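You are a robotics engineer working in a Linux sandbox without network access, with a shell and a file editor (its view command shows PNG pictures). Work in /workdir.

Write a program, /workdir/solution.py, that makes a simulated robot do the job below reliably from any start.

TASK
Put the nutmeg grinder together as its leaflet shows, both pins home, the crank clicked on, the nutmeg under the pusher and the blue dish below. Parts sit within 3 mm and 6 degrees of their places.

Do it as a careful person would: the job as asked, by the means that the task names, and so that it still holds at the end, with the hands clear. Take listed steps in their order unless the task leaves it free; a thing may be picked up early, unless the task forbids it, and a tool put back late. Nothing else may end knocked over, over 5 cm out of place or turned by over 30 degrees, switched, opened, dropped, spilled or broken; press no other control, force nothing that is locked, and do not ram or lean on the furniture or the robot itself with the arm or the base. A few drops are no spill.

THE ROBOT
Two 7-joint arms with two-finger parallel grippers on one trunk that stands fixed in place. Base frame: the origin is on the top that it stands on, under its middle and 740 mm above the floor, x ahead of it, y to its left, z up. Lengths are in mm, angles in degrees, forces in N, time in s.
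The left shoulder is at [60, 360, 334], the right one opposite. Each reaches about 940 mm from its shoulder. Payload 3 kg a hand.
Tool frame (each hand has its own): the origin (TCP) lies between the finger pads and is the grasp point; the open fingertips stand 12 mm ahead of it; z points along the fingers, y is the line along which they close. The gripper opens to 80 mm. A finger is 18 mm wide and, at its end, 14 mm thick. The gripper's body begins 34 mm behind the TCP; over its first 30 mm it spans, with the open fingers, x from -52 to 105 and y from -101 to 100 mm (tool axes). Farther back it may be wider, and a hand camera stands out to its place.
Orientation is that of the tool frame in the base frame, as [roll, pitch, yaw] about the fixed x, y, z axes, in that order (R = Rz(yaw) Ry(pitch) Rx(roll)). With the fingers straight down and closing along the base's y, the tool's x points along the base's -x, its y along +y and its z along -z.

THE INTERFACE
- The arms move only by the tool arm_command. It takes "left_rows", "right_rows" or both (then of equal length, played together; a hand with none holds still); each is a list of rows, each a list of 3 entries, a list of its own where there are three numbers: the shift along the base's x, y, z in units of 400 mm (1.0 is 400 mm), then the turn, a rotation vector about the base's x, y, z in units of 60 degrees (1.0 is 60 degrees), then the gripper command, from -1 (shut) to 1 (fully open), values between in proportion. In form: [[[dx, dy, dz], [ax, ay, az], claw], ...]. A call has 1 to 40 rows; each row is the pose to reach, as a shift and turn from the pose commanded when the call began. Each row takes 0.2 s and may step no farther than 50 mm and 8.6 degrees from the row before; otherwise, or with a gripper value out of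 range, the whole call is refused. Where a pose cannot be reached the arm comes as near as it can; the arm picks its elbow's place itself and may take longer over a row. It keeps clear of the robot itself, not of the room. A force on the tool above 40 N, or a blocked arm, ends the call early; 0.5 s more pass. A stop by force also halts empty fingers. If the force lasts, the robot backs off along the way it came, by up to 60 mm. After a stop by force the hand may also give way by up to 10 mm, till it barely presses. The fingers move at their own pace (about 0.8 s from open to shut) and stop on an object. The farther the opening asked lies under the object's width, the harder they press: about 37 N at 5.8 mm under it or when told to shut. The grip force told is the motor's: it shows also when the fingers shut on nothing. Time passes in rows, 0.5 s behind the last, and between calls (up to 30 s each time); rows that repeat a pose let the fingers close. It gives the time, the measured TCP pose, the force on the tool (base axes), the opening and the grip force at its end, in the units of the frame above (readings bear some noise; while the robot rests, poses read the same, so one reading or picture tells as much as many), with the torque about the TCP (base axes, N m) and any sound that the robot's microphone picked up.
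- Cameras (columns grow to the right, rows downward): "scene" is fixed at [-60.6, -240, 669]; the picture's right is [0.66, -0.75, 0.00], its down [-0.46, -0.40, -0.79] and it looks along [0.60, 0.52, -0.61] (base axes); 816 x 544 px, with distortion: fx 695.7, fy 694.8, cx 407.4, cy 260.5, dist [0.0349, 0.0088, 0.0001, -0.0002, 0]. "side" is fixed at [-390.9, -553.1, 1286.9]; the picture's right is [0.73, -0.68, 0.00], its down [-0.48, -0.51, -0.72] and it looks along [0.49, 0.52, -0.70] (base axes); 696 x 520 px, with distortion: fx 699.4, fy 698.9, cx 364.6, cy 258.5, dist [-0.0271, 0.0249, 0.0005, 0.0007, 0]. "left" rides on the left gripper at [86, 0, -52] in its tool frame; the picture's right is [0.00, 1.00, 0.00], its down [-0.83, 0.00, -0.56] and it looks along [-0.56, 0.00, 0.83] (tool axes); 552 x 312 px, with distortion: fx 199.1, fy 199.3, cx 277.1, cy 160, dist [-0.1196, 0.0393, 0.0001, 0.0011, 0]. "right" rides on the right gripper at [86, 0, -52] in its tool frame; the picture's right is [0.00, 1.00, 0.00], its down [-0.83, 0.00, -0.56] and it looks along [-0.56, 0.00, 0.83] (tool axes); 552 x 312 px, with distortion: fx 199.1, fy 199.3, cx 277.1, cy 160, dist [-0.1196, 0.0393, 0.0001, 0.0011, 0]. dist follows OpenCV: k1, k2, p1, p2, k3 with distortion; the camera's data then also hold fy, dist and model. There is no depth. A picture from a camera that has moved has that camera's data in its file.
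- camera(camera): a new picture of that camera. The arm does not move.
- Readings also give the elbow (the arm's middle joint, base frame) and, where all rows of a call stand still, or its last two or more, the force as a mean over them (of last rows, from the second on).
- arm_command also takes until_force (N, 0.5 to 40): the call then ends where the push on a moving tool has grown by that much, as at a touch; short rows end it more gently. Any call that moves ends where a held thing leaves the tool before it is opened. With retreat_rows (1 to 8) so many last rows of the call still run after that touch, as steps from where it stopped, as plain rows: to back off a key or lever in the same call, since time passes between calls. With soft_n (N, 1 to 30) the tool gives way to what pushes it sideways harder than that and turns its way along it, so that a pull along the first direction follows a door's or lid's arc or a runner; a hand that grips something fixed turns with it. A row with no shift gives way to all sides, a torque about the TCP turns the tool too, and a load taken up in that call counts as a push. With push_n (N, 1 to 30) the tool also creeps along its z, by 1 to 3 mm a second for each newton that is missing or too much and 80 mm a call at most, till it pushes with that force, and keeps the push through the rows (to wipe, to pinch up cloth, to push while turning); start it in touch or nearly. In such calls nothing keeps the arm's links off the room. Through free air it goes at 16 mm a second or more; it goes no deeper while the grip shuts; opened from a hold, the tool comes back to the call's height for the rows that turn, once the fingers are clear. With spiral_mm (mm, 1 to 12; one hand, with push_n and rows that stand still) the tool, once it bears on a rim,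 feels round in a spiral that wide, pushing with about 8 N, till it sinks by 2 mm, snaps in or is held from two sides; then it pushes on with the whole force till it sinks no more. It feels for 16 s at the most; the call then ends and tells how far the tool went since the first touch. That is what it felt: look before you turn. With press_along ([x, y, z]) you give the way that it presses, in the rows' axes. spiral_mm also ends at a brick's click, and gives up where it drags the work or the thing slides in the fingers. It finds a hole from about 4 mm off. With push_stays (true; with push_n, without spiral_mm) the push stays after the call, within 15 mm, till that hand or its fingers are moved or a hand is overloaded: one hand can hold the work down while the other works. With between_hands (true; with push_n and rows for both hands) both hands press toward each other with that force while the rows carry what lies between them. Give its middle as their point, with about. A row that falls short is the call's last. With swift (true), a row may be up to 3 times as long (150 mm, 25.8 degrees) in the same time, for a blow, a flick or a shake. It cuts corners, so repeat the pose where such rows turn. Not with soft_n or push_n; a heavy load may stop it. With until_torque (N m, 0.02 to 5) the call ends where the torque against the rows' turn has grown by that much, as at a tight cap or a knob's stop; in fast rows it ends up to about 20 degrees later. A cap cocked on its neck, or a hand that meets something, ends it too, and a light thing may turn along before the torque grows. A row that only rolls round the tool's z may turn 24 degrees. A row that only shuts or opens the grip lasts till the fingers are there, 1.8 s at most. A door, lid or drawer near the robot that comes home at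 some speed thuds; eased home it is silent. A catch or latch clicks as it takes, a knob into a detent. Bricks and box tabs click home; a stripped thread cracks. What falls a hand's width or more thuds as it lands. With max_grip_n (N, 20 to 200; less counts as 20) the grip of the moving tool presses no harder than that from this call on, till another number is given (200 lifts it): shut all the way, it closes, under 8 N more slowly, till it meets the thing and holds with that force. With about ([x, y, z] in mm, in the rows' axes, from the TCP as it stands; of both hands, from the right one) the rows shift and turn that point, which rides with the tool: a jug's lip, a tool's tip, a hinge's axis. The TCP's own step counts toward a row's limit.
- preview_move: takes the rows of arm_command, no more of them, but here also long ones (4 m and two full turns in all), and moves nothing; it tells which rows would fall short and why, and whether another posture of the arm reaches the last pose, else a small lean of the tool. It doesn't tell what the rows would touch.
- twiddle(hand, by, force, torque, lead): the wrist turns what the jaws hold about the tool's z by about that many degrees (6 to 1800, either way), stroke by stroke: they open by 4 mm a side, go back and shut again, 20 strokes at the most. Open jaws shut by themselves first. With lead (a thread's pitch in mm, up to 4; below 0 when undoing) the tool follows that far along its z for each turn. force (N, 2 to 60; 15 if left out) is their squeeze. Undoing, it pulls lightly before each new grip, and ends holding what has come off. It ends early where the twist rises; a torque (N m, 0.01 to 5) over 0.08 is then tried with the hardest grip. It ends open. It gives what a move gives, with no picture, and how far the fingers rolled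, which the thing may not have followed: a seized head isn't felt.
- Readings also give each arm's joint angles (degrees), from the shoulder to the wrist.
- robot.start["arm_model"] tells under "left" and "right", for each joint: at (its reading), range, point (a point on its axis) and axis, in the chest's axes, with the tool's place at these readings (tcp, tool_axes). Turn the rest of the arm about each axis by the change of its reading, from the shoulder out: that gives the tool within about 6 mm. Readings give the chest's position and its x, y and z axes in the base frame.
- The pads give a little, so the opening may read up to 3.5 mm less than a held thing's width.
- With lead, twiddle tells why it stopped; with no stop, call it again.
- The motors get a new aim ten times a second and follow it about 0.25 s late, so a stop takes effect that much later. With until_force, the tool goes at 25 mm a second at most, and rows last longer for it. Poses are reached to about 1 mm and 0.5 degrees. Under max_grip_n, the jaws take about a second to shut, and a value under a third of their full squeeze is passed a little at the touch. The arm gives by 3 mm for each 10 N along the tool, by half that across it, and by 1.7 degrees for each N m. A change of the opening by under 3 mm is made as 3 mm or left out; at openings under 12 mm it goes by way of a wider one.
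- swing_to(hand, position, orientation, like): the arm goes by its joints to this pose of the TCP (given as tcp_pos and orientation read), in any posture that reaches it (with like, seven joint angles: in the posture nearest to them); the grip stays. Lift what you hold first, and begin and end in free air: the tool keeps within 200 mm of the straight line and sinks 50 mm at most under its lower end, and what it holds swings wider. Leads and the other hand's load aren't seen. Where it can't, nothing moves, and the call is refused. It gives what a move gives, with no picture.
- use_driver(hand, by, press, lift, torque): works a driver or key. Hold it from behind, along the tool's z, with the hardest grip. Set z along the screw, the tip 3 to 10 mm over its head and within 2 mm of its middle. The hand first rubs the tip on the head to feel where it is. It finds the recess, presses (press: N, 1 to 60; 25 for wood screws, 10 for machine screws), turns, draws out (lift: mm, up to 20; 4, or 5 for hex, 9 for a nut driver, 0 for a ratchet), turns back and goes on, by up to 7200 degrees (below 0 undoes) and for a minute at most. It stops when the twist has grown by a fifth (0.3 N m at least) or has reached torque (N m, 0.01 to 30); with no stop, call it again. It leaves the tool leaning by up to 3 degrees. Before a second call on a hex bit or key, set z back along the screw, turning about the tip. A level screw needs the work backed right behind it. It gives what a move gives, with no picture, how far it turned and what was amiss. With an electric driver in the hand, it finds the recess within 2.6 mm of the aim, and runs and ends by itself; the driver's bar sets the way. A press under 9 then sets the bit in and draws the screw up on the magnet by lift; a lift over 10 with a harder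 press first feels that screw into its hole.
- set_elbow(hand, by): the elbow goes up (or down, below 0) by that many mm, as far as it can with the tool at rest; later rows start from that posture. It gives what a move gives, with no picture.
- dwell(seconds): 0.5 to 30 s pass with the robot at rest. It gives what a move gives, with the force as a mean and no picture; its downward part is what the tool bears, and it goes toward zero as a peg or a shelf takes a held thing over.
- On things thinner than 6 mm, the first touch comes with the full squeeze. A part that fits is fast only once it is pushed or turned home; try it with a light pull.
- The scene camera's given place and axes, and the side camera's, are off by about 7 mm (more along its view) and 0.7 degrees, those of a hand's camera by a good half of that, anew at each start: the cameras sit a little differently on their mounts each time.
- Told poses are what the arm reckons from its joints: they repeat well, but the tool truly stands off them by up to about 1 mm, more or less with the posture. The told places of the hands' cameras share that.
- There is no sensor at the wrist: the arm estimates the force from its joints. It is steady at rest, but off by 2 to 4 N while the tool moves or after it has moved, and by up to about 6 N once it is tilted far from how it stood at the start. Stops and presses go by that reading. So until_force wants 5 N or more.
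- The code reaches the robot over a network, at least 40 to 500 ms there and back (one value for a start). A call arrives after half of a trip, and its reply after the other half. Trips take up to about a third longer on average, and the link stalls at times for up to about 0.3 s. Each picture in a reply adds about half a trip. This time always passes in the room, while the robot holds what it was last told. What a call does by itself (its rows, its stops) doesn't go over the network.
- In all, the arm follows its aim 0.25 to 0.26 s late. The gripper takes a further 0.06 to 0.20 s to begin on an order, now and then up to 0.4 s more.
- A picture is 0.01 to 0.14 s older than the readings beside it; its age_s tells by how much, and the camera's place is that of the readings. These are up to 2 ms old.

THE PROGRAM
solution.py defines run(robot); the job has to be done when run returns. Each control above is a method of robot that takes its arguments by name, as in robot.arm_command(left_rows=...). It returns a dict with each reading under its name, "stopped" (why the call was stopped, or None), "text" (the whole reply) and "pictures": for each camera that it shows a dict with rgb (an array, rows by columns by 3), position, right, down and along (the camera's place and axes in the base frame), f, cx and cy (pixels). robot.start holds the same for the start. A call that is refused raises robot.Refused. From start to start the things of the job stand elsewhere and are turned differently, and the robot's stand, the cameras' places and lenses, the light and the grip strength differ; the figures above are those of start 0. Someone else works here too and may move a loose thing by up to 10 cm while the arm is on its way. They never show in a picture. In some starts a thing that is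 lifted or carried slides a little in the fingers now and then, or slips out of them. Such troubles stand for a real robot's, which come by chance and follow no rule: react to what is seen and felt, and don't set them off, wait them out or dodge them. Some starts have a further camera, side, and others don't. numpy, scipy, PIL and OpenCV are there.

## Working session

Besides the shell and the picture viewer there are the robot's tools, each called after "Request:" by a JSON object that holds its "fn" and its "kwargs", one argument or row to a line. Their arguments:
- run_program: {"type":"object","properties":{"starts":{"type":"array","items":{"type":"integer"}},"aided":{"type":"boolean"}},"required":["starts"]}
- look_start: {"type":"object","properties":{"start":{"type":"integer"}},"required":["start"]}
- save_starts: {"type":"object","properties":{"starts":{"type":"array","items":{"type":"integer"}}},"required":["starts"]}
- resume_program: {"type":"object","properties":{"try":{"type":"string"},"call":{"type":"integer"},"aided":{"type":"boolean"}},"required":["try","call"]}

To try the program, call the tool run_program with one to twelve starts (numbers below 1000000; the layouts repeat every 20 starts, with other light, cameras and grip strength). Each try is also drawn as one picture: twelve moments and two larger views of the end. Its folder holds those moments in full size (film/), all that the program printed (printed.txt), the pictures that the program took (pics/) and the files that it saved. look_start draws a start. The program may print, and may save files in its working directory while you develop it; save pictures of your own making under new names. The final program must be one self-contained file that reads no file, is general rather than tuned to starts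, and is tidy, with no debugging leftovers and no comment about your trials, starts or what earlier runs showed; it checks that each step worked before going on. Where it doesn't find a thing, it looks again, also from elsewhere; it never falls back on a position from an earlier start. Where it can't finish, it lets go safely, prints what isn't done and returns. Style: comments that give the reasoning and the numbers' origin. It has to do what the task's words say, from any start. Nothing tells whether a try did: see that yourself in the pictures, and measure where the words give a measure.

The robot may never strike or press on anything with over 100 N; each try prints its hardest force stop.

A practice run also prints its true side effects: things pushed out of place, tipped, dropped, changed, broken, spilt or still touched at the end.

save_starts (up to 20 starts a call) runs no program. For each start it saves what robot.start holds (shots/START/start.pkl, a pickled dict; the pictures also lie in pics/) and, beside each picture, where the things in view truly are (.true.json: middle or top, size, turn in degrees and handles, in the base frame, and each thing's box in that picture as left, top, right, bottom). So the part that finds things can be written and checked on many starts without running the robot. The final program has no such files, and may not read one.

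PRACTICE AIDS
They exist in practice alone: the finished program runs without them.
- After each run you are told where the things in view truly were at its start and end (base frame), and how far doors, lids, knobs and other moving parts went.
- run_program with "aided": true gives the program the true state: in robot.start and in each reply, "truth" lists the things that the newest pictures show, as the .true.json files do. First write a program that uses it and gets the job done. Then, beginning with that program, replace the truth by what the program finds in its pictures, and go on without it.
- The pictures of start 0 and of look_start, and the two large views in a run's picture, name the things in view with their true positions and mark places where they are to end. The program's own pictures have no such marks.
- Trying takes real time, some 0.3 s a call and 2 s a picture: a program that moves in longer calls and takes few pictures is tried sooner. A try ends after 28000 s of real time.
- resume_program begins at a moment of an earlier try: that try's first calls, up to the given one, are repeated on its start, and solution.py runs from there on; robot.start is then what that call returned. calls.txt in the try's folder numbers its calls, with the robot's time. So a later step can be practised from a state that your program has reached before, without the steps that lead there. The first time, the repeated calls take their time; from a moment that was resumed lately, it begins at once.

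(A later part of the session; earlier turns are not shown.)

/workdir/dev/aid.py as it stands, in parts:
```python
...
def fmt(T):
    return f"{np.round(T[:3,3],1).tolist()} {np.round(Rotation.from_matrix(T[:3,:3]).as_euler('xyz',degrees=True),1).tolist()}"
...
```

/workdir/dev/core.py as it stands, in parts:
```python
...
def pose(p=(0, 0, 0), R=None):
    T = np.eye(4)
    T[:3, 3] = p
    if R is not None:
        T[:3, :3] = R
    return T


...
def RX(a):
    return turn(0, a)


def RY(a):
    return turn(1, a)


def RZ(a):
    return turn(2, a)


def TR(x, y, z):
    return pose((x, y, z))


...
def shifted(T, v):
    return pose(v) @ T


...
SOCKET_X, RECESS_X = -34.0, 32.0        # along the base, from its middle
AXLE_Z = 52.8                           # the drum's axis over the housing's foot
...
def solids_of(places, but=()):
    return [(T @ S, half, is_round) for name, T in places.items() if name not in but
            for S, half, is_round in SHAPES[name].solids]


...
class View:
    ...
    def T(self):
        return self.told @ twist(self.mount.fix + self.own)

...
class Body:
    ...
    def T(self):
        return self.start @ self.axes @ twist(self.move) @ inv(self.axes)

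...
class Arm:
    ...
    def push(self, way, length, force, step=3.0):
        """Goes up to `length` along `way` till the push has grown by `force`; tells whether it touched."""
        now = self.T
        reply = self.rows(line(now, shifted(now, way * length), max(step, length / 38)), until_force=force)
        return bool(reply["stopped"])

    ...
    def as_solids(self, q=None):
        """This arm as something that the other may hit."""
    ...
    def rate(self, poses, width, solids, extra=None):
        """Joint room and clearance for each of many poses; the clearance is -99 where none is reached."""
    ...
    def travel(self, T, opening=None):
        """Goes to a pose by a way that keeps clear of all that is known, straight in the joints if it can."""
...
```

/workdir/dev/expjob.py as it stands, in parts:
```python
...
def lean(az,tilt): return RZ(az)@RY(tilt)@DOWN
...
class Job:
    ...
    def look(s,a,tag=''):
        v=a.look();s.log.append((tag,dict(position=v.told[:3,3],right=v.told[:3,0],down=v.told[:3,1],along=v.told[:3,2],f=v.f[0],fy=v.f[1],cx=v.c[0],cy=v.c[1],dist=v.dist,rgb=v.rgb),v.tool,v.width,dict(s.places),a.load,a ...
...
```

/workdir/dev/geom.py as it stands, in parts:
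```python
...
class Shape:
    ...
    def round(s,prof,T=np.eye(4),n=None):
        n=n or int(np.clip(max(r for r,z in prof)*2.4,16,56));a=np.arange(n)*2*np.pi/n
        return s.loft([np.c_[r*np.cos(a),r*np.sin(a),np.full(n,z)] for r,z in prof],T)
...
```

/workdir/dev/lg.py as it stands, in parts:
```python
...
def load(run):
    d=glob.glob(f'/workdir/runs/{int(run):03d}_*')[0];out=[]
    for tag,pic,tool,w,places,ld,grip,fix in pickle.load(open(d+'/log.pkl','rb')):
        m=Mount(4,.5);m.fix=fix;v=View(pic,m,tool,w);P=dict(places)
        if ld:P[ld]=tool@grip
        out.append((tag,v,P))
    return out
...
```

```bash
cd /workdir; cat src/g_arm.py; cat dev/aid.py dev/expjob.py dev/exp1.py dev/build.py dev/lg.py
```

```text
# ---------------------------------------------------------------------------
# Moving an arm
# ---------------------------------------------------------------------------


class Trouble(Exception):
    """A step did not work; the text says what was seen or felt."""


JOINT_ROOM = 5.0        # degrees that every planned pose keeps from the joints' ends


class Arm:
    def __init__(self, job, hand):
        self.job, self.robot, self.hand = job, job.robot, hand
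        self.chain = Chain(self.robot.start, hand)
        self.mount = Mount(4.0, 0.5)        # the hand cameras' errors as the robot's description gives them
        self.opening = 80.0                 # what the fingers were last told
        self.load, self.grip = None, None   # the part in the hand, and its pose in the tool frame
        self.other = None

    def read(self, what):
        return np.array(self.job.reply[self.hand + "_" + what], float)

    @property
    def T(self):
        return pose(self.read("tcp_pos"), Rotation.from_euler("xyz", self.read("orientation"), degrees=True).as_matrix())

    @property
    def width(self):
        return float(self.read("width"))

    def force(self):
        key = "mean force" if self.hand + "_mean force" in self.job.reply else "ft_force"
        return self.read(key)

    def rows(self, poses, opening=None, **options):
        """Runs through poses in one call. They count from the pose as it reads, so a steady sag drops out."""
        self.opening = self.opening if opening is None else float(np.clip(opening, 0, 80))
        now, rows = self.T, []
        for T in poses:
            spin = untwist(T @ inv(now))[3:]
            rows.append([((T[:3, 3] - now[:3, 3]) / 400).tolist(), (spin / 60).tolist(), self.opening / 40 - 1])
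        return self.job.call("arm_command", **{self.hand + "_rows": rows}, **options)

    def follow(self, poses, opening=None):
        """Runs through poses in free air, and makes sure that it got there."""
        while poses:
            now = self.T
            # A call's turn is one rotation vector, which has to stay well under half a turn.
            n = next((k for k, T in enumerate(poses[:38]) if k and gap(now, T)[1] > 150), min(len(poses), 38))
            piece, poses = poses[:n], poses[n:]
            reply = self.rows(line(now, piece[0], 45, 8) + piece[1:], opening)
            if reply["stopped"] or gap(self.T, piece[-1])[0] > 8:
                raise Trouble(f"the {self.hand} arm did not get where it was sent ({reply['stopped']})")
            self.tidy_elbow()

    def move(self, T, step=20.0, opening=None):
        self.follow(line(self.T, T, step), opening)

    def settle(self, T):
        """Takes out what a move left of its error."""
        for _ in range(2):
            mm, degrees = gap(self.T, T)
            if mm > 0.25 or degrees > 0.15:
                self.rows(line(self.T, T, 5) + [T])

    def fingers(self, opening, **options):
        self.rows([self.T] * 2, opening, **options)
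        for _ in range(4):
            before = self.width
            self.rows([self.T])
            if abs(self.width - before) < 0.3:
                break

    def push(self, way, length, force, step=3.0):
        """Goes up to `length` along `way` till the push has grown by `force`; tells whether it touched."""
        now = self.T
        reply = self.rows(line(now, shifted(now, way * length), max(step, length / 38)), until_force=force)
        return bool(reply["stopped"])

    def tidy_elbow(self):
        """The arm lets its elbow drift aside; the plans, and the room to the wall, count on it on top."""
        q, room = self.chain.solve(self.T)
        if room[0] > 0 and np.linalg.norm(self.chain.frames(q[0])[0][:3, 3] - self.read("elbow")) > 60:
            self.job.call("set_elbow", hand=self.hand, by=100)

    def look(self):
        reply = self.job.call("camera", camera=self.hand)
        return View(reply["pictures"][self.hand], self.mount, self.T, self.width)

    def links(self, q):
        elbow, fore, wrist, _ = self.chain.frames(q)
        return np.concatenate([placed(elbow, ELBOW), placed(fore, FOREARM), placed(wrist, WRIST_LINK)], -2)

    def pedestals(self):
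        """Both arms' fixed feet and the camera mast between them, as they measure in the pictures."""
        feet = [(pose(arm.chain.shoulder * [1, 1, 0] + [0, 0, z]), np.array([r, r, h]), True)
                for arm in (self, self.other) for r, z, h in ((85, 30, 30), (70, 170, 170))]
        between = (self.chain.shoulder + self.other.chain.shoulder) / 2
        return feet + [(pose(between), np.array([60, 60, 600]), True)]

    def as_solids(self, q=None):
        """This arm as something that the other may hit."""
        q = self.read("joint angles") if q is None else q
        tool = self.chain.frames(q)[3]
        balls = [(pose(b[:3]), np.full(3, b[3]), True) for b in self.links(q)]
        return balls + [(tool @ TR(0, 0, -80), np.array([32, 104, 46]), False),
                        (tool @ TR(70, 0, -65), np.array([38, 22, 32]), False),
                        (tool @ TR(0, 0, -11), np.array([11, 60, 23]), False),
                        (tool @ TR(0, 0, -140), np.array([75, 75, 30]), True)]

    def clearance(self, q, width, solids, extra=None, far=40.0):
        """Air (mm, beyond the margins) between the arm in each posture and the solids."""
        tool = self.chain.frames(q)[3]
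        hand = placed(tool, np.vstack([HAND, finger_balls(width)] + ([] if extra is None else [extra])))
        return np.minimum(distance(hand, solids + self.pedestals(), far), distance(self.links(q), solids, far))

    def rate(self, poses, width, solids, extra=None):
        """Joint room and clearance for each of many poses; the clearance is -99 where none is reached."""
        q, room = self.chain.solve(poses)
        air = np.full(len(q), -99.0)
        ok = np.nonzero(room > JOINT_ROOM)[0]
        for k in range(0, len(ok), 200):
            air[ok[k:k + 200]] = self.clearance(q[ok[k:k + 200]], width, solids, extra)
        return room, air

    def travel(self, T, opening=None):
        """Goes to a pose by a way that keeps clear of all that is known, straight in the joints if it can."""
        solids = solids_of(self.job.places, but=[self.load]) + self.other.as_solids()
        width = self.width if self.load or opening is None else max(self.width, opening)
        load = load_balls(self.load, self.grip) if self.load else None
        (first, last), room = self.chain.solve([self.T, T])
        if room[1] < 0:
            raise Trouble(f"the {self.hand} arm cannot reach its next pose")
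        if room[0] < -10:
            first = self.read("joint angles")
        ends = self.clearance(np.array([first, last]), width, solids, load)
        if ends[1] < -3:
            raise Trouble(f"something is in the way of the {self.hand} arm")

        def stretch(a, b):
            n = int(np.abs(b - a).max() / 2.5) + 2
            return np.linspace(a, b, n)

        def is_clear(way):
            # 15 mm of air on the way; near its ends no more than they have themselves.
            q = np.vstack([stretch(a, b) for a, b in zip(way, way[1:])])
            P = self.chain.frames(q)[3][:, :3, 3]
            wanted = np.minimum.reduce([np.full(len(q), 15.0),
                                        ends[0] - 1 + 0.15 * np.linalg.norm(P - P[0], axis=1),
                                        ends[1] - 1 + 0.15 * np.linalg.norm(P - P[-1], axis=1)])
            return all((self.clearance(q[k::4], width, solids, load, 16) >= wanted[k::4]).all()
                       for k in (2, 0, 1, 3) if len(q) > k)

        for way in self.ways(first, last):
            if is_clear(way):
                poses = self.chain.frames(np.vstack([stretch(a, b)[1:] for a, b in zip(way, way[1:])]))[3]
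                return self.follow(thinned(self.T, list(poses[:-1]) + [T], 25 if self.load else 40), opening)
        raise Trouble(f"the {self.hand} arm finds no clear way")

    def ways(self, first, last):
        """Ways in the joints: the straight one, then over the top, then by random postures; short ones first."""
        yield [first, last]

        def raised(q, by):
            # Leaning the upper arm back and opening the elbow lifts the hand and hardly tilts it.
            q = q + by * np.array([0, -1.0, 0, 0, 0, 1.0, 0])
            return np.clip(q, self.chain.limits[:, 0] + JOINT_ROOM, self.chain.limits[:, 1] - JOINT_ROOM)

        for by in (6, 12, 20, 30):
            yield [first, raised((first + last) / 2, by), last]
            yield [first, raised(first, by), raised(last, by), last]
        dice = np.random.default_rng(0)
        for k in range(240):
            spread = np.array([1, 1, 0, 1, 1, 1, 2]) * (5 + k / 8)
            vias = [first + (last - first) * t + dice.normal(size=7) * spread for t in np.sort(dice.random(1 + k % 2))]
            yield [first] + [raised(q, 12) for q in vias] + [last]


def thinned(start, poses, step):
    """As few of the poses as keep each row within `step` mm and 7 degrees."""
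    kept = [start]
    for before, T in zip([start] + poses, poses):
        mm, degrees = gap(kept[-1], T)
        if (mm > step or degrees > 7) and before is not kept[-1]:
            kept += line(kept[-1], before, step, 7)
    return kept[1:] + line(kept[-1], poses[-1], step, 7)
def truth_places(things):
    out={};pins=[]
    for t in things:
        c=np.array(t['centre']);n=t['name'];y=t['yaw']
        if 'pin' in n:pins.append(TR(*c)@RZ(y)@RX(-90)@TR(0,0,-15.8))
        elif 'grating' in n:out['drum']=TR(*c)@RZ(y-20)@RY(90)@TR(0,0,-44)
        elif 'crank' in n:out['crank']=TR(*c)@RZ(y+180)@RX(90)@TR(-28,0,2)
        elif 'leaflet' in n:out['leaflet']=TR(c[0],c[1],0)@RZ(y)@TR(0,-96.5,0)
        else:
            for k in('base','column','housing','chute','pusher','dish','nutmeg','rest'):
                if k in n:out[k]=TR(c[0],c[1],0)@RZ(y)
    for k,T in zip(('pin1','pin2'),sorted(pins,key=lambda T:T[0,3])):out[k]=T
    return out
def fmt(T):
    return f"{np.round(T[:3,3],1).tolist()} {np.round(Rotation.from_matrix(T[:3,:3]).as_euler('xyz',degrees=True),1).tolist()}"
def overlay(v,things,z=2):
    im=cv2.resize(v.rgb[:,:,::-1],None,fx=z,fy=z,interpolation=cv2.INTER_CUBIC)
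    for i,(sh,T) in enumerate(things):
        P,uv,n=v.outline(sh,T,[t for j,t in enumerate(things) if j!=i])
        for u in (uv+.5)*z-.5:cv2.circle(im,(int(round(u[0])),int(round(u[1]))),1 if z>1 else 0,(0,255,0),-1)
    return im
import pickle
CAM=TR(86,0,-52)@pose(R=Rotation.from_matrix(np.array([[0,1,0],[-.8278,0,-.5611],[-.5611,0,.8278]]).T).as_matrix())
def lean(az,tilt): return RZ(az)@RY(tilt)@DOWN
STAND=(8,8,0,0,0,8)
class Job:
    def __init__(s,robot):
        s.robot=robot;s.reply=robot.start;s.places=truth_places(robot.start['truth']) if 'truth' in robot.start else {}
        s.L=Arm(s,'left');s.R=Arm(s,'right');s.L.other=s.R;s.R.other=s.L;s.log=[]
    def call(s,m,**k):
        r=getattr(s.robot,m)(**k)
        if 'left_tcp_pos' in r:s.reply=r
        if r['stopped']:print('   stop:',r['stopped'])
        for key in r:
            if 'sound' in key or 'short' in key:print('   ',key,r[key])
        return r
    def look(s,a,tag=''):
        v=a.look();s.log.append((tag,dict(position=v.told[:3,3],right=v.told[:3,0],down=v.told[:3,1],along=v.told[:3,2],f=v.f[0],fy=v.f[1],cx=v.c[0],cy=v.c[1],dist=v.dist,rgb=v.rgb),v.tool,v.width,dict(s.places),a.load,a.grip,a.mount.fix.copy()));return v
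    def st(s,a,tag): print(tag,fmt(a.T),'F',a.force().round(1),'w',a.width,'q',a.read('joint angles').round())
    def calibrate(s):
        L=s.L;c=s.places['base'][:3,3]+[-20,-60,0];vs=[]
        for az,t in((0,10),(-80,10),(-150,10),(70,0),(0,35)):
            T=lean(az,t);T[:3,3]=c-(T@CAM)[:3,2]*260-(T@CAM)[:3,3]
            try:L.travel(T)
            except Trouble as e:print(e);continue
            vs.append(s.look(L,'cal'))
        names=['base','column','housing','chute','pusher','dish','pin1','pin2','drum','crank']
        B=[Body([(n,EYE4)],s.places[n],(3,3,0,0,0,2) if n in names[:6] else (2,2,2,2,2,2)) for n in names]
        fit(B,vs,(12,8,4,2),learn=True);print('mount',L.mount.fix.round(2))
        for n,b in zip(names,B):print(n,fmt(b.T),round(b.score,2));s.places[n]=b.T
    def pick(s,a,n,G,opening):
        T=s.places[n]@G;a.travel(T@TR(0,0,-50),opening);v=s.look(a,'pre '+n)
        b=Body([(n,EYE4)],s.places[n],(1,1,0,0,0,1) if abs(s.places[n][2,2])>.9 else (.7,)*6);fit([b],[v],(2,),[(SHAPES[k],T) for k,T in s.places.items() if k!=n]);print('pre',n,b.move.round(2),round(b.score,2));s.places[n]=b.T
        T=s.places[n]@G;a.move(T,10);a.settle(T);a.fingers(0);s.st(a,'grip '+n)
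        a.load=n;a.grip=inv(G);a.move(shifted(a.T,[0,0,40]),8);s.st(a,'lifted')
    def put(s,a,n,P,way,length,tgt,force=10,over=4):
        a.travel(shifted(P@inv(a.grip),-way*(length+4)+UP*25));T=shifted(P@inv(a.grip),-way*(length+4));a.move(T,10);a.settle(T);v=s.look(a,'put '+n)
        h=Body([(n,EYE4)],a.grip,(1,.3,1,.3,1,.3),axes=inv(a.grip),held=True)
        t=Body([(k,inv(s.places['base'])@s.places[k]) for k in tgt],s.places['base'],(1,1,0,0,0,.5))
        fit([h,t],[v],(3,2));print('put',n,'held',h.move.round(2),round(h.score,2),'target',t.move.round(2),round(t.score,2),v.own.round(2))
        D=t.T@inv(s.places['base']);P=D@P;a.grip=h.T
        for k in tgt:s.places[k]=D@s.places[k]
        T=shifted(P@inv(a.grip),-way*(length+4));a.settle(T);s.st(a,'before')
        a.push(way,length+4+over,force);s.st(a,'pushed');print('  off',((a.T@a.grip)[:3,3]-P[:3,3]).round(2));s.look(a,'in '+n);s.places[n]=P
    def release(s,a,opening,back=50):
        a.fingers(opening);a.load=None;a.move(a.T@TR(0,0,-back),10);s.look(a,'after')
def best(j,a,n,Gs,P,way,length,w,ignore=()):
    S=solids_of(j.places,but=[n])+a.other.as_solids();Gs=np.array(Gs);T=j.places[n]@Gs;sc=np.full(len(Gs),99.)
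    for X in(T,T@TR(0,0,-50),P@Gs,pose(-way*(length+4))@P@Gs):
        room,air=a.rate(X,w,S);sc=np.minimum(sc,np.minimum(room,air*3+8))
    print('best',n,sc.argmax(),sc.round());return Gs[sc.argmax()]
def run(robot):
    j=Job(robot);L=j.L;P=j.places
    try:
        j.R.travel(TR(480,-220,300)@DOWN)
        j.calibrate()
        def col():return P['base']@TR(SOCKET_X,0,0)
        j.pick(L,'column',TR(0,0,70)@lean(0,20),60);j.put(L,'column',col()@TR(0,0,16),-UP,23,['base']);j.release(L,60)
        G=RX(90)@TR(0,-15,6)@lean(-90,55)
        j.pick(L,'pin1',RX(90)@TR(0,-15.5,6.5)@lean(-90,35),40);j.put(L,'pin1',col()@TR(0,-22,29)@RX(-90),col()[:3,1],51,['base','column'],8);j.release(L,45)
        Gh=best(j,L,'housing',[TR(*((0,0,86) if az%180==0 else (-2,0,79)))@lean(az,t) for az in(0,90,180,270) for t in(0,15,30,45)],col()@TR(0,0,72.5),-UP,24,75)
        j.pick(L,'housing',Gh,75);j.put(L,'housing',col()@TR(0,0,72.5),-UP,24,['base','column']);j.release(L,75)
        j.pick(L,'pin2',G,45);j.put(L,'pin2',col()@TR(0,-22,83)@RX(-90),col()[:3,1],51,['base','column','housing'],8);j.release(L,45)
        j.pick(L,'drum',RY(-90)@TR(17,0,1)@lean(180,35),75);j.put(L,'drum',col()@TR(39.5+19,0,72.5+AXLE_Z)@RZ(180)@RY(90),-col()[:3,0],55,['base','column','housing'],10,0);j.release(L,75)
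        robot.camera(camera='scene')
    finally:
        pickle.dump(j.log,open('log.pkl','wb'))
import sys,glob,os
os.chdir('/workdir')
parts=sorted(glob.glob('src/*.py'))
extra=sys.argv[1:]
s=''.join(open(p).read() for p in parts)
open('dev/core.py','w').write(s)
open('solution.py','w').write(s+''.join('\n\n'+open(e).read() for e in extra))
import sys;sys.path.insert(0,'/workdir/dev')
from core import *
exec(open('/workdir/dev/aid.py').read())
import pickle,glob
def load(run):
    d=glob.glob(f'/workdir/runs/{int(run):03d}_*')[0];out=[]
    for tag,pic,tool,w,places,ld,grip,fix in pickle.load(open(d+'/log.pkl','rb')):
        m=Mount(4,.5);m.fix=fix;v=View(pic,m,tool,w);P=dict(places)
        if ld:P[ld]=tool@grip
        out.append((tag,v,P))
    return out
if __name__=='__main__':
    L=load(sys.argv[1]);print([(i,l[0]) for i,l in enumerate(L)])
    if len(sys.argv)>2:
        z=float(sys.argv[3]) if len(sys.argv)>3 else 1.4
        ims=[]
        for i in map(int,sys.argv[2].split(',')):
            tag,v,P=L[i];im=overlay(v,[(SHAPES[k],T) for k,T in P.items()],2) if len(sys.argv)<5 else cv2.resize(v.rgb[:,:,::-1],None,fx=2,fy=2,interpolation=cv2.INTER_CUBIC)
            im=cv2.resize(im[:,150:-150],None,fx=z/2,fy=z/2,interpolation=cv2.INTER_AREA);cv2.putText(im,f'{i} {tag}',(5,20),0,.6,(255,0,255),2);ims.append(im)
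        n=3 if z<1.6 else 2
        while len(ims)%n and len(ims)>n:ims.append(ims[0]*0)
        cv2.imwrite('/workdir/pics/a.png',np.vstack([np.hstack(ims[k:k+n]) for k in range(0,len(ims),n)]))
```

View /workdir/start0/pics/000_scene.png

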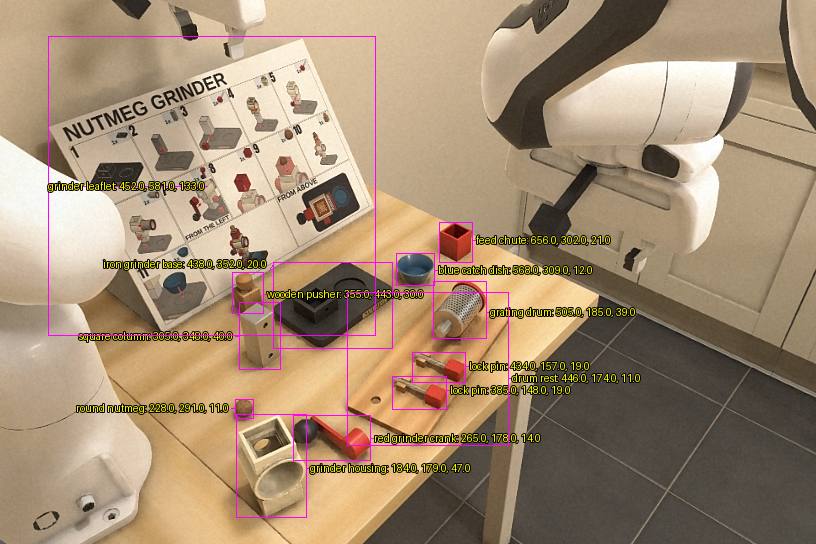

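```bash
cd /workdir; ls runs/010_start0 runs/010_start0/pics | head -60; tail -8 runs/010_start0/calls.txt | cut -c1-250; cat runs/010_start0/printed.txt | tail -30; cat dev/exp2.py
```

```text
runs/010_start0:
calls.txt
film
film.png
log.pkl
pics
printed.txt
solution.py

runs/010_start0/pics:
000_left.json
000_left.png
000_right.json
000_right.png
000_scene.json
000_scene.png
000_side.json
000_side.png
004_left.json
004_left.png
006_left.json
006_left.png
009_left.json
009_left.png
014_left.json
014_left.png
017_left.json
017_left.png
019_left.json
019_left.png
032_left.json
032_left.png
037_left.json
037_left.png
042_left.json
042_left.png
046_left.json
046_left.png
059_left.json
059_left.png
064_left.json
064_left.png
068_left.json
068_left.png
071_left.json
071_left.png
084_left.json
084_left.png
089_left.json
089_left.png
094_left.json
094_left.png
098_left.json
098_left.png
111_left.json
111_left.png
115_left.json
115_left.png
120_left.json
120_left.png
114 164.8 s arm_command
115 169.3 s arm_command
116 169.4 s camera
117 171.0 s arm_command
118 171.8 s arm_command
119 173.5 s arm_command
120 173.6 s camera
121 173.7 s camera
lifted [389.5, 118.3, 63.6] [-179.2, -34.8, 101.3] F [-1.2  0.6 -1.6] w 17.3 q [ 29.  23.  14. 132. -28.  59. -13.]
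put pin1 held [ 1.09 -0.09  0.79  0.13  0.18 -0.16] 0.46 target [ 0.24 -0.71  0.   -0.    0.   -0.25] 0.59 [ 0.05  0.04 -0.    0.01  0.01 -0.  ]
before [403.6, 257.9, 35.0] [-179.9, -34.7, 89.4] F [-1.4  0.6 -1.2] w 17.3 q [ 21.  19.   5. 148. -52.  43. -18.]
   stop: stopped in row 20 (left hand): the force on the tool changed by as much as was asked; the commanded pose now lies on the row's line, as far along as the tool got
pushed [404.0, 311.0, 35.5] [180.0, -34.5, 89.2] F [-2.1  0.6 -0.1] w 17.3 q [ 17.  17.  -0. 151. -59.  39. -18.]
  off [ 0.3  -1.99 -0.12]
best housing 7 [-289. -289. -289. -132. -289. -289. -289.   13. -289. -289. -289. -289.
 -289. -289. -289. -289.]
pre housing [-0.29  0.66  0.   -0.   -0.   -0.08] 0.55
grip housing [182.7, 179.2, 78.8] [180.0, -44.9, 162.3] F [ 0.  -1.2  0.6] w 53.7 q [ 28.   6.  15. 161.  20.  57.   8.]
lifted [182.6, 179.2, 118.8] [179.9, -44.9, 162.3] F [ 0.  -1.5 -0.6] w 53.7 q [ 28.  -3.  15. 162.  20.  65.   9.]
put housing held [-0.55  0.16 -1.47  0.11  0.08  0.02] 0.52 target [-0.29  0.73 -0.   -0.    0.   -0.26] 0.77 [-0.13 -0.13  0.05  0.01 -0.01  0.  ]
before [401.3, 351.0, 178.7] [180.0, -44.7, -90.4] F [-0.4 -2.2 -2. ] w 53.7 q [ -2. -10. -14. 158.  49.  58.  37.]
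   stop: stopped in row 11 (left hand): the force on the tool changed by as much as was asked; the commanded pose now lies on the row's line, as far along as the tool got
pushed [402.0, 350.9, 150.7] [-179.9, -44.7, -90.4] F [-0.2 -1.9  1.3] w 53.7 q [ -2.  -4. -14. 157.  53.  56.  32.]
  off [ 0.52 -0.06 -0.13]
pre pin2 [-0.64  0.02 -0.23  0.05 -0.19  0.01] 0.29
grip pin2 [439.2, 126.7, 23.7] [179.9, -56.9, 102.2] F [-0.8  0.6 -0.3] w 17.3 q [ 33.  44.  11. 109. -35.  84. -11.]
lifted [438.7, 126.4, 64.2] [179.9, -56.9, 102.2] F [-0.6  0.  -1.4] w 17.3 q [ 33.  38.  12. 111. -34.  87. -13.]
put pin2 held [ 0.74 -0.18  0.57  0.17  0.06 -0.09] 0.6 target [ 0.17 -0.14 -0.    0.    0.    0.39] 0.51 [ 0.12  0.   -0.12 -0.02  0.04 -0.01]
before [403.5, 258.7, 88.2] [179.6, -55.3, 90.2] F [-0.8  0.  -1.7] w 17.3 q [ 26.  19.   9. 141. -49.  70. -16.]
pushed [404.0, 316.1, 89.7] [179.6, -55.1, 90.0] F [-1.7 -4.2  0. ] w 17.3 q [ 22.  15.   5. 147. -55.  66. -16.]
  off [0.15 1.7  1.02]
pre drum [-0.16  0.13  0.74  0.23  0.07 -0.01] 0.35
grip drum [530.3, 190.2, 39.2] [-180.0, -34.7, -169.6] F [-1.3 -0.9  0.9] w 44.6 q [ 11.  37.   4. 111.  13.  65.  17.]
lifted [529.7, 190.2, 78.5] [-180.0, -34.7, -169.7] F [ 0.  -0.4 -1. ] w 44.6 q [ 11.  32.   4. 112.  13.  68.  17.]
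put drum held [ 0.55  0.09  0.27  0.01  0.73 -0.01] 0.4 target [ 0.35  0.62 -0.   -0.    0.   -0.26] 0.47 [-0.1   0.01 -0.14 -0.    0.   -0.  ]
before [505.3, 352.1, 125.8] [-179.8, -34.1, 179.5] F [-0.5 -1.2 -0.8] w 44.6 q [  3.  21.  -2. 122.   1.  72.  -0.]
pushed [446.6, 352.2, 126.3] [-179.8, -34.0, 179.5] F [-0.7 -1.7 -0.6] w 44.6 q [  3.  13.  -2. 134.   1.  67.  -0.]
  off [ 0.43 -0.63  0.17]
def run(robot):
    j=Job(robot);L=j.L;P=j.places
    j.R.travel(TR(480,-220,300)@DOWN)
    S=solids_of(P)
    for t in (0,30,55,65,75,85):
        C=np.array([TR(x,y,20)@lean(az,t) for x in range(200,720,25) for y in range(230,450,25) for az in (0,-30,-60,-90)])
        q,room=L.chain.solve(C);C=C[room>12];q=q[room>12]
        up=TR(0,0,500);b=placed(up@C,np.vstack([HAND,finger_balls(0)]));air=distance(b,[(up@T,h,r) for T,h,r in S+L.pedestals()],60)
        T=shifted(C[air.argmax()],[0,0,80]);L.travel(T,0)
        hb=placed(T,np.vstack([HAND,finger_balls(0)]));low=100-(hb[:,2]-hb[:,3]).min()
        L.move(shifted(T,[0,0,min(0,low+20-100)]));L.push(-UP,70,6,2);print(t,'air',air.max().round(),'model',low.round(1),'touch',fmt(L.T));L.move(T)
```

```bash
cd /workdir; ls -la pics | head -40; ls runs/002_start0/pics runs/003_start15/pics | head -80
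```

```text
total 17224
drwxr-xr-x 2 agent agent    4096 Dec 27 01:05 .
drwxr-xr-x 8 agent agent    4096 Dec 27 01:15 ..
-rw-r--r-- 1 agent agent 1761531 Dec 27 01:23 a.png
-rw-r--r-- 1 agent agent 2495215 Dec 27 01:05 b.png
-rw-r--r-- 1 agent agent 2726234 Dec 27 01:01 m0.png
-rw-r--r-- 1 agent agent 2715789 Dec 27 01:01 m12.png
-rw-r--r-- 1 agent agent 2703278 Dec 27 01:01 m16.png
-rw-r--r-- 1 agent agent 2634371 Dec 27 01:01 m4.png
-rw-r--r-- 1 agent agent 2572945 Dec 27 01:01 m8.png
runs/002_start0/pics:
000_left.json
000_left.png
000_right.json
000_right.png
000_scene.json
000_scene.png
000_side.json
000_side.png
005_left.json
005_left.png
007_left.json
007_left.png
009_left.json
009_left.png
012_left.json
012_left.png
014_left.json
014_left.png
016_left.json
016_left.png

runs/003_start15/pics:
000_left.json
000_left.png
000_right.json
000_right.png
000_scene.json
000_scene.png
000_side.json
000_side.png
006_left.json
006_left.png
011_left.json
011_left.png
016_left.json
016_left.png
021_left.json
021_left.png
028_left.json
028_left.png
033_left.json
033_left.png
038_left.json
038_left.png
043_left.json
043_left.png
048_left.json
048_left.png
058_left.json
058_left.png
062_left.json
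062_left.png
072_left.json
072_left.png
077_left.json
077_left.png
086_left.json
086_left.png
091_left.json
091_left.png
096_left.json
096_left.png
101_left.json
101_left.png
106_left.json
106_left.png
117_left.json
117_left.png
128_left.json
128_left.png
133_left.json
133_left.png
152_left.json
152_left.png
159_left.json
159_left.png
166_left.json
166_left.png
170_left.json
```

View /workdir/runs/010_start0/pics/121_scene.png

```text
The path /workdir/runs/010_start0/pics/121_scene.png does not exist. Please provide a valid path.
```

View /workdir/runs/010_start0/film.png

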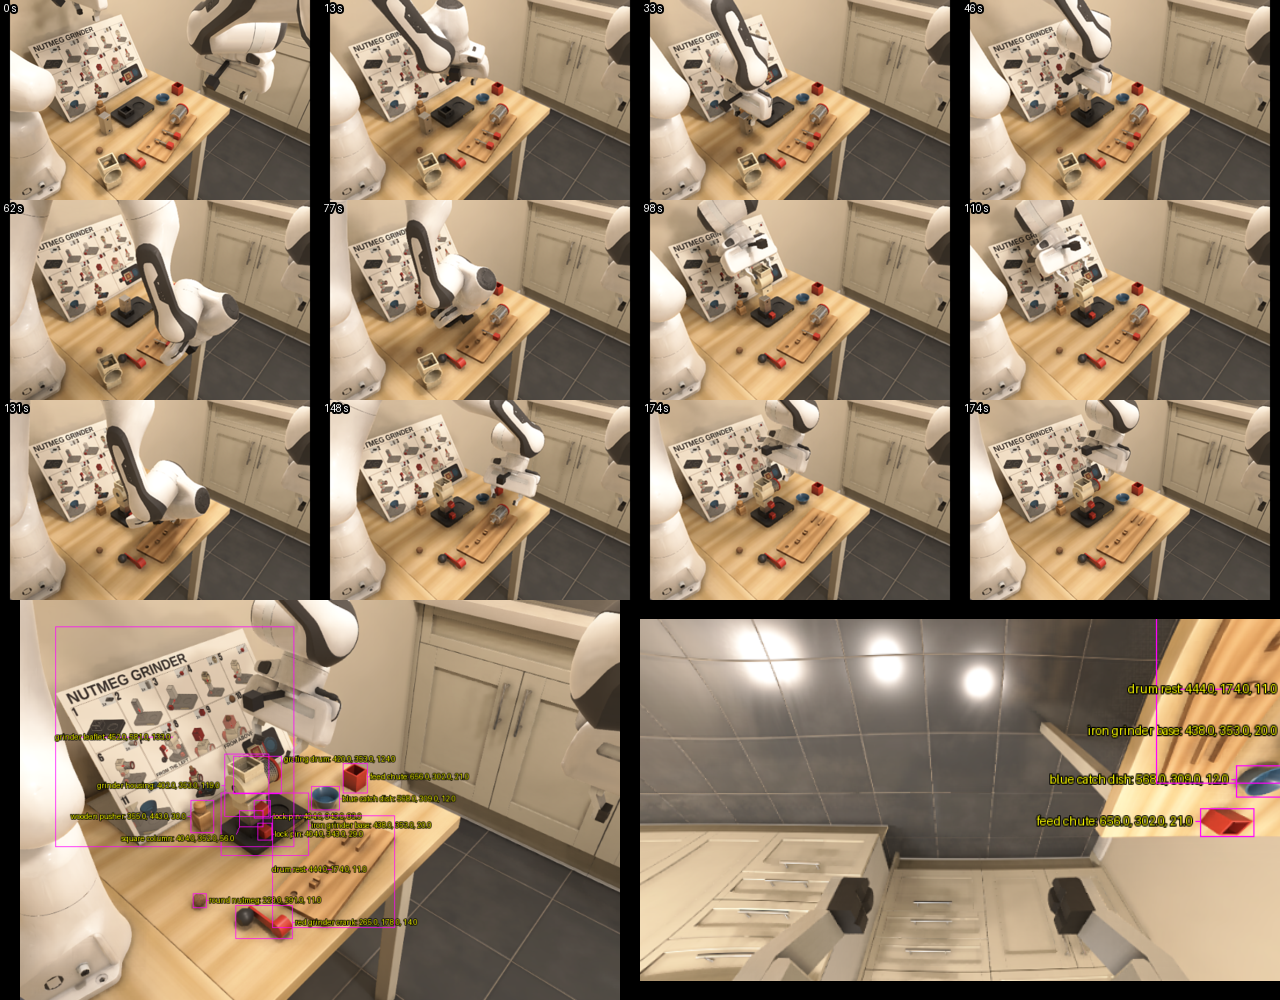

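```bash
cd /workdir; ls runs/010_start0/film; cat dev/rect.py; python3 - <<'E'
import cv2,numpy as np
ims=[cv2.imread(f'runs/002_start0/pics/{k}_left.png') for k in ('007','009','012','014')]
ims=[cv2.resize(i,None,fx=1.6,fy=1.6,interpolation=cv2.INTER_CUBIC) for i in ims]
cv2.imwrite('pics/b.png',np.vstack([np.hstack(ims[:2]),np.hstack(ims[2:])]))
E
```

```text
00_0s.png
01_13s.png
02_33s.png
03_46s.png
04_62s.png
05_77s.png
06_98s.png
07_110s.png
08_131s.png
09_148s.png
10_174s.png
11_174s.png
import pickle,numpy as np,cv2,json
def proj(c,P):
    d=np.asarray(P,float)-np.array(c['position'])
    z=d@np.array(c['along']);x=d@np.array(c['right'])/z;y=d@np.array(c['down'])/z
    k1,k2,p1,p2,k3=c['dist'];r2=x*x+y*y;s=1+k1*r2+k2*r2*r2+k3*r2**3
    return np.stack([c['cx']+c['f']*(x*s+2*p1*x*y+p2*(r2+2*x*x)),c['cy']+c['fy']*(y*s+p1*(r2+2*y*y)+2*p2*x*y)],-1)
def ray(c,uv):
    K=np.array([[c['f'],0,c['cx']],[0,c['fy'],c['cy']],[0,0,1]])
    q=cv2.undistortPointsIter(np.array(uv,float).reshape(-1,1,2),K,np.array(c['dist'],float),None,None,(3,50,1e-9)).reshape(-1,2)
    return q[:,:1]*np.array(c['right'])+q[:,1:]*np.array(c['down'])+np.array(c['along'])
def onz(c,uv,z):
    r=ray(c,uv);p=np.array(c['position']);return p+r*((z-p[2])/r[:,2:3])
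```

View /workdir/pics/b.png

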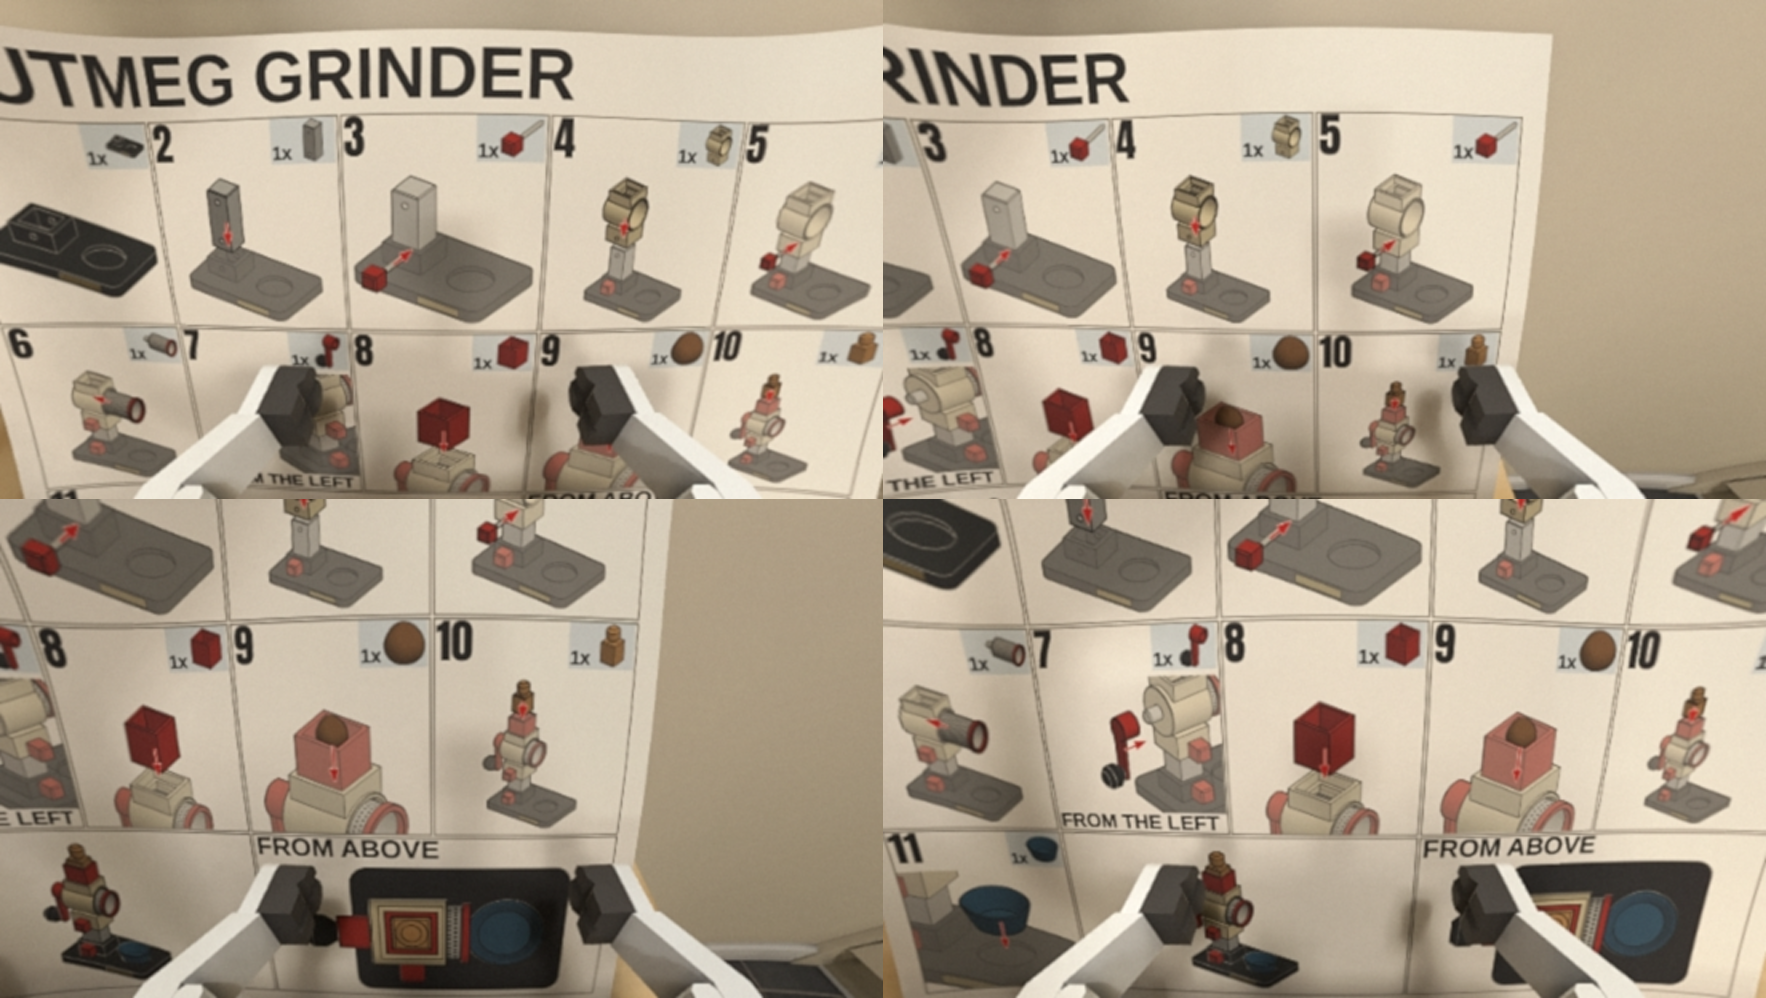

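```bash
cd /workdir; cat > dev/mkstate.py <<'E'
import sys,pickle,glob,numpy as np
run=int(sys.argv[1]);d=glob.glob(f'/workdir/runs/{run:03d}_*')[0]
tag,pic,tool,w,places,ld,grip,fix=pickle.load(open(d+'/log.pkl','rb'))[-1]
st=pickle.load(open('/workdir/shots/0/start.pkl','rb'))
def J(x):
    if isinstance(x,dict):return {k:J(v) for k,v in x.items()}
    if isinstance(x,np.ndarray):return x.round(6).tolist()
    if isinstance(x,(list,tuple)):return [J(v) for v in x]
    return x
open('/workdir/dev/state.py','w').write(f"""STATE={J(dict(places=places,fix=fix,model=st['arm_model']))}
def resumed(robot):
    robot.start.setdefault('arm_model',STATE['model']);robot.start.setdefault('chest position',[0,0,334])
    j=Job(robot);j.places={{k:np.array(v) for k,v in STATE['places'].items()}};m=j.L.mount;m.fix=np.array(STATE['fix']);m.kept=m.fix.copy();m.weight=np.diag(1/np.array([.2,.2,.3,.06,.06,.06])**2)
    return j
""")
E
python3 dev/mkstate.py 10
cat > dev/exp3.py <<'E'
def run(robot):
    j=resumed(robot);L=j.L;R=j.R;P=j.places
    try:
        col=P['base']@TR(SOCKET_X,0,0);ax=col[:3,0]
        print(list(robot.start.keys()))
        C=P['crank'];Gc=RX(-90)@TR(55.5,14,2)
        print('crank',fmt(C),fmt(C@Gc))
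        L.travel(shifted(lean(0,15),C[:3,3]+[0,60,200]))
        M=col@TR(39.5,0,72.5+AXLE_Z)@RZ(180)
        cands=[(phi,b) for phi in range(-80,81,10) for b in (0,10,20,30)]
        Ts=np.array([M@RX(phi)@lean(0,-b)@TR(9,0,-12) for phi,b in cands])
        S=solids_of(P,but=['drum'])+L.as_solids()
        sc=np.full(len(Ts),99.)
        for X in (Ts,pose(ax*30)@Ts):
            room,air=R.rate(X,30,S);sc=np.minimum(sc,np.minimum(room,air*3+8))
        print([(c,round(s)) for c,s in zip(cands,sc) if s>0]);T=Ts[sc.argmax()];print(cands[sc.argmax()])
        R.travel(shifted(T,ax*30),30);j.st(R,'R ready');j.look(R,'R ready')
        R.push(-ax,36,7);j.st(R,'R pushed');print(' off',(R.T[:3,3]-T[:3,3]).round(1),j.reply['text']);j.look(R,'R pushed')
        P['drum']=M@RY(90)
        robot.camera(camera='scene')
    finally:
        pickle.dump(j.log,open('log.pkl','wb'))
E
python3 dev/build.py dev/aid.py dev/expjob.py dev/state.py dev/exp3.py
```

```text
(no output)
```

Request:
{"fn": "resume_program", "kwargs": {
  "try": "010_start0",
  "call": 121,
  "aided": true
}}

```text
start 0: the program ran to its end; ended at 189 s after 7 calls; force stops 0; side effects: grater drum is still touched; picture: runs/011_start0/film.png
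truly, at the start (base frame, mm): iron grinder base middle [438.0, 352.0, 20.0], turned 0.0 degrees; square column middle [305.0, 348.0, 40.0], turned 3.0 degrees; lock pin middle [385.0, 148.0, 19.0], turned 11.0 degrees; grinder housing middle [184.0, 179.0, 47.0], turned -108.0 degrees; lock pin middle [434.0, 157.0, 19.0], turned 11.0 degrees; grating drum middle [505.0, 185.0, 39.0], turned -149.0 degrees; feed chute middle [656.0, 302.0, 21.0], turned 90.0 degrees; round nutmeg middle [228.0, 291.0, 11.0], turned 177.0 degrees; wooden pusher middle [355.0, 443.0, 30.0], turned 177.0 degrees; blue catch dish middle [568.0, 309.0, 12.0], turned -136.0 degrees; red grinder crank middle [265.0, 178.0, 14.0], turned -90.0 degrees; grinder leaflet middle [452.0, 581.0, 133.0], turned 0.0 degrees; drum rest middle [446.0, 174.0, 11.0], turned 11.0 degrees
truly, at the end (base frame, mm): iron grinder base middle [438.0, 353.0, 20.0], turned 0.0 degrees; square column middle [402.0, 352.0, 57.0], turned 0.0 degrees; lock pin middle [404.0, 343.0, 29.0], turned 0.0 degrees; grinder housing middle [396.0, 353.0, 119.0], turned 0.0 degrees; lock pin middle [400.0, 343.0, 83.0], turned -2.0 degrees; grating drum middle [395.0, 353.0, 125.0], turned -140.0 degrees; feed chute middle [656.0, 302.0, 21.0], turned 90.0 degrees; round nutmeg middle [228.0, 291.0, 11.0], turned 177.0 degrees; wooden pusher middle [355.0, 443.0, 30.0], turned 177.0 degrees; blue catch dish middle [568.0, 309.0, 12.0], turned -136.0 degrees; red grinder crank middle [265.0, 178.0, 14.0], turned -90.0 degrees; drum rest middle [444.0, 174.0, 11.0], turned 9.0 degrees; grinder leaflet middle [452.0, 581.0, 133.0], turned 0.0 degrees
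['stopped', 'text', 'time', 'left_tcp_pos', 'left_orientation', 'left_ft_force', 'left_moment', 'left_width', 'left_gripper_force', 'left_joint angles', 'left_elbow', 'right_tcp_pos', 'right_orientation', 'right_ft_force', 'right_moment', 'right_width', 'right_gripper_force', 'right_joint angles', 'right_elbow', 'chest position', 'chest axes', 'taken', 'truth', 'pictures', 'arm_model']
crank [266.2, 150.9, 14.0] [90.6, -0.0, 89.8] [252.4, 206.4, 16.2] [0.6, -0.0, 89.8]
[((-60, 20), 10), ((-60, 30), 16), ((-50, 30), 16)]
(-60, 30)
R ready [487.1, 347.3, 129.0] [-116.5, 14.2, 26.3] F [-2.4 -0.2  1. ] w 29.7 q [  31.   71.   35.   59.   41.   51. -182.]
R pushed [453.7, 347.0, 130.3] [-116.6, 14.2, 26.1] F [0.8 0.8 3.8] w 29.7 q [  29.   66.   38.   69.   43.   46. -185.]
 off [-3.6 -0.7  2.1] time: 188.8
left_tcp_pos: [266.5, 211.4, 213.8]
left_orientation: [179.8, -15.3, 179.9]
left_ft_force: [0.3, 0.3, -0.6]
left_moment: [-0.09, 0.1, 0.16]
left_width: 79.7
left_gripper_force: 0.1
left_joint angles: [20.4, -36.8, 12.0, 169.2, 16.4, 61.8, 19.5]
left_elbow: [-63.1, 388.0, 635.0]
right_tcp_pos: [453.7, 347.0, 130.3]
right_orientation: [-116.6, 14.2, 26.1]
right_ft_force: [0.8, 0.8, 3.8]
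right_moment: [0.14, 0.13, -0.14]
right_width: 29.7
right_gripper_force: 0.0
right_joint angles: [28.9, 66.3, 37.5, 69.0, 43.2, 45.5, -185.2]
right_elbow: [312.1, -163.0, 401.1]
right joints allow a turn about the tool's z of: [310.0, -50.0]
chest position: [-0.1, -0.0, 334.0]
chest axes: [[1.0, 0.0, 0.0], [0.0, 1.0, 0.0], [0.0, 0.0, 1.0]]
```

```bash
cd /workdir; ls runs/011_start0/pics; python3 dev/lg.py 11 0,1 2 raw
```

```text
147_scene.json
147_scene.png
152_right.json
152_right.png
154_right.json
154_right.png
155_scene.json
155_scene.png
[(0, 'R ready'), (1, 'R pushed')]
```

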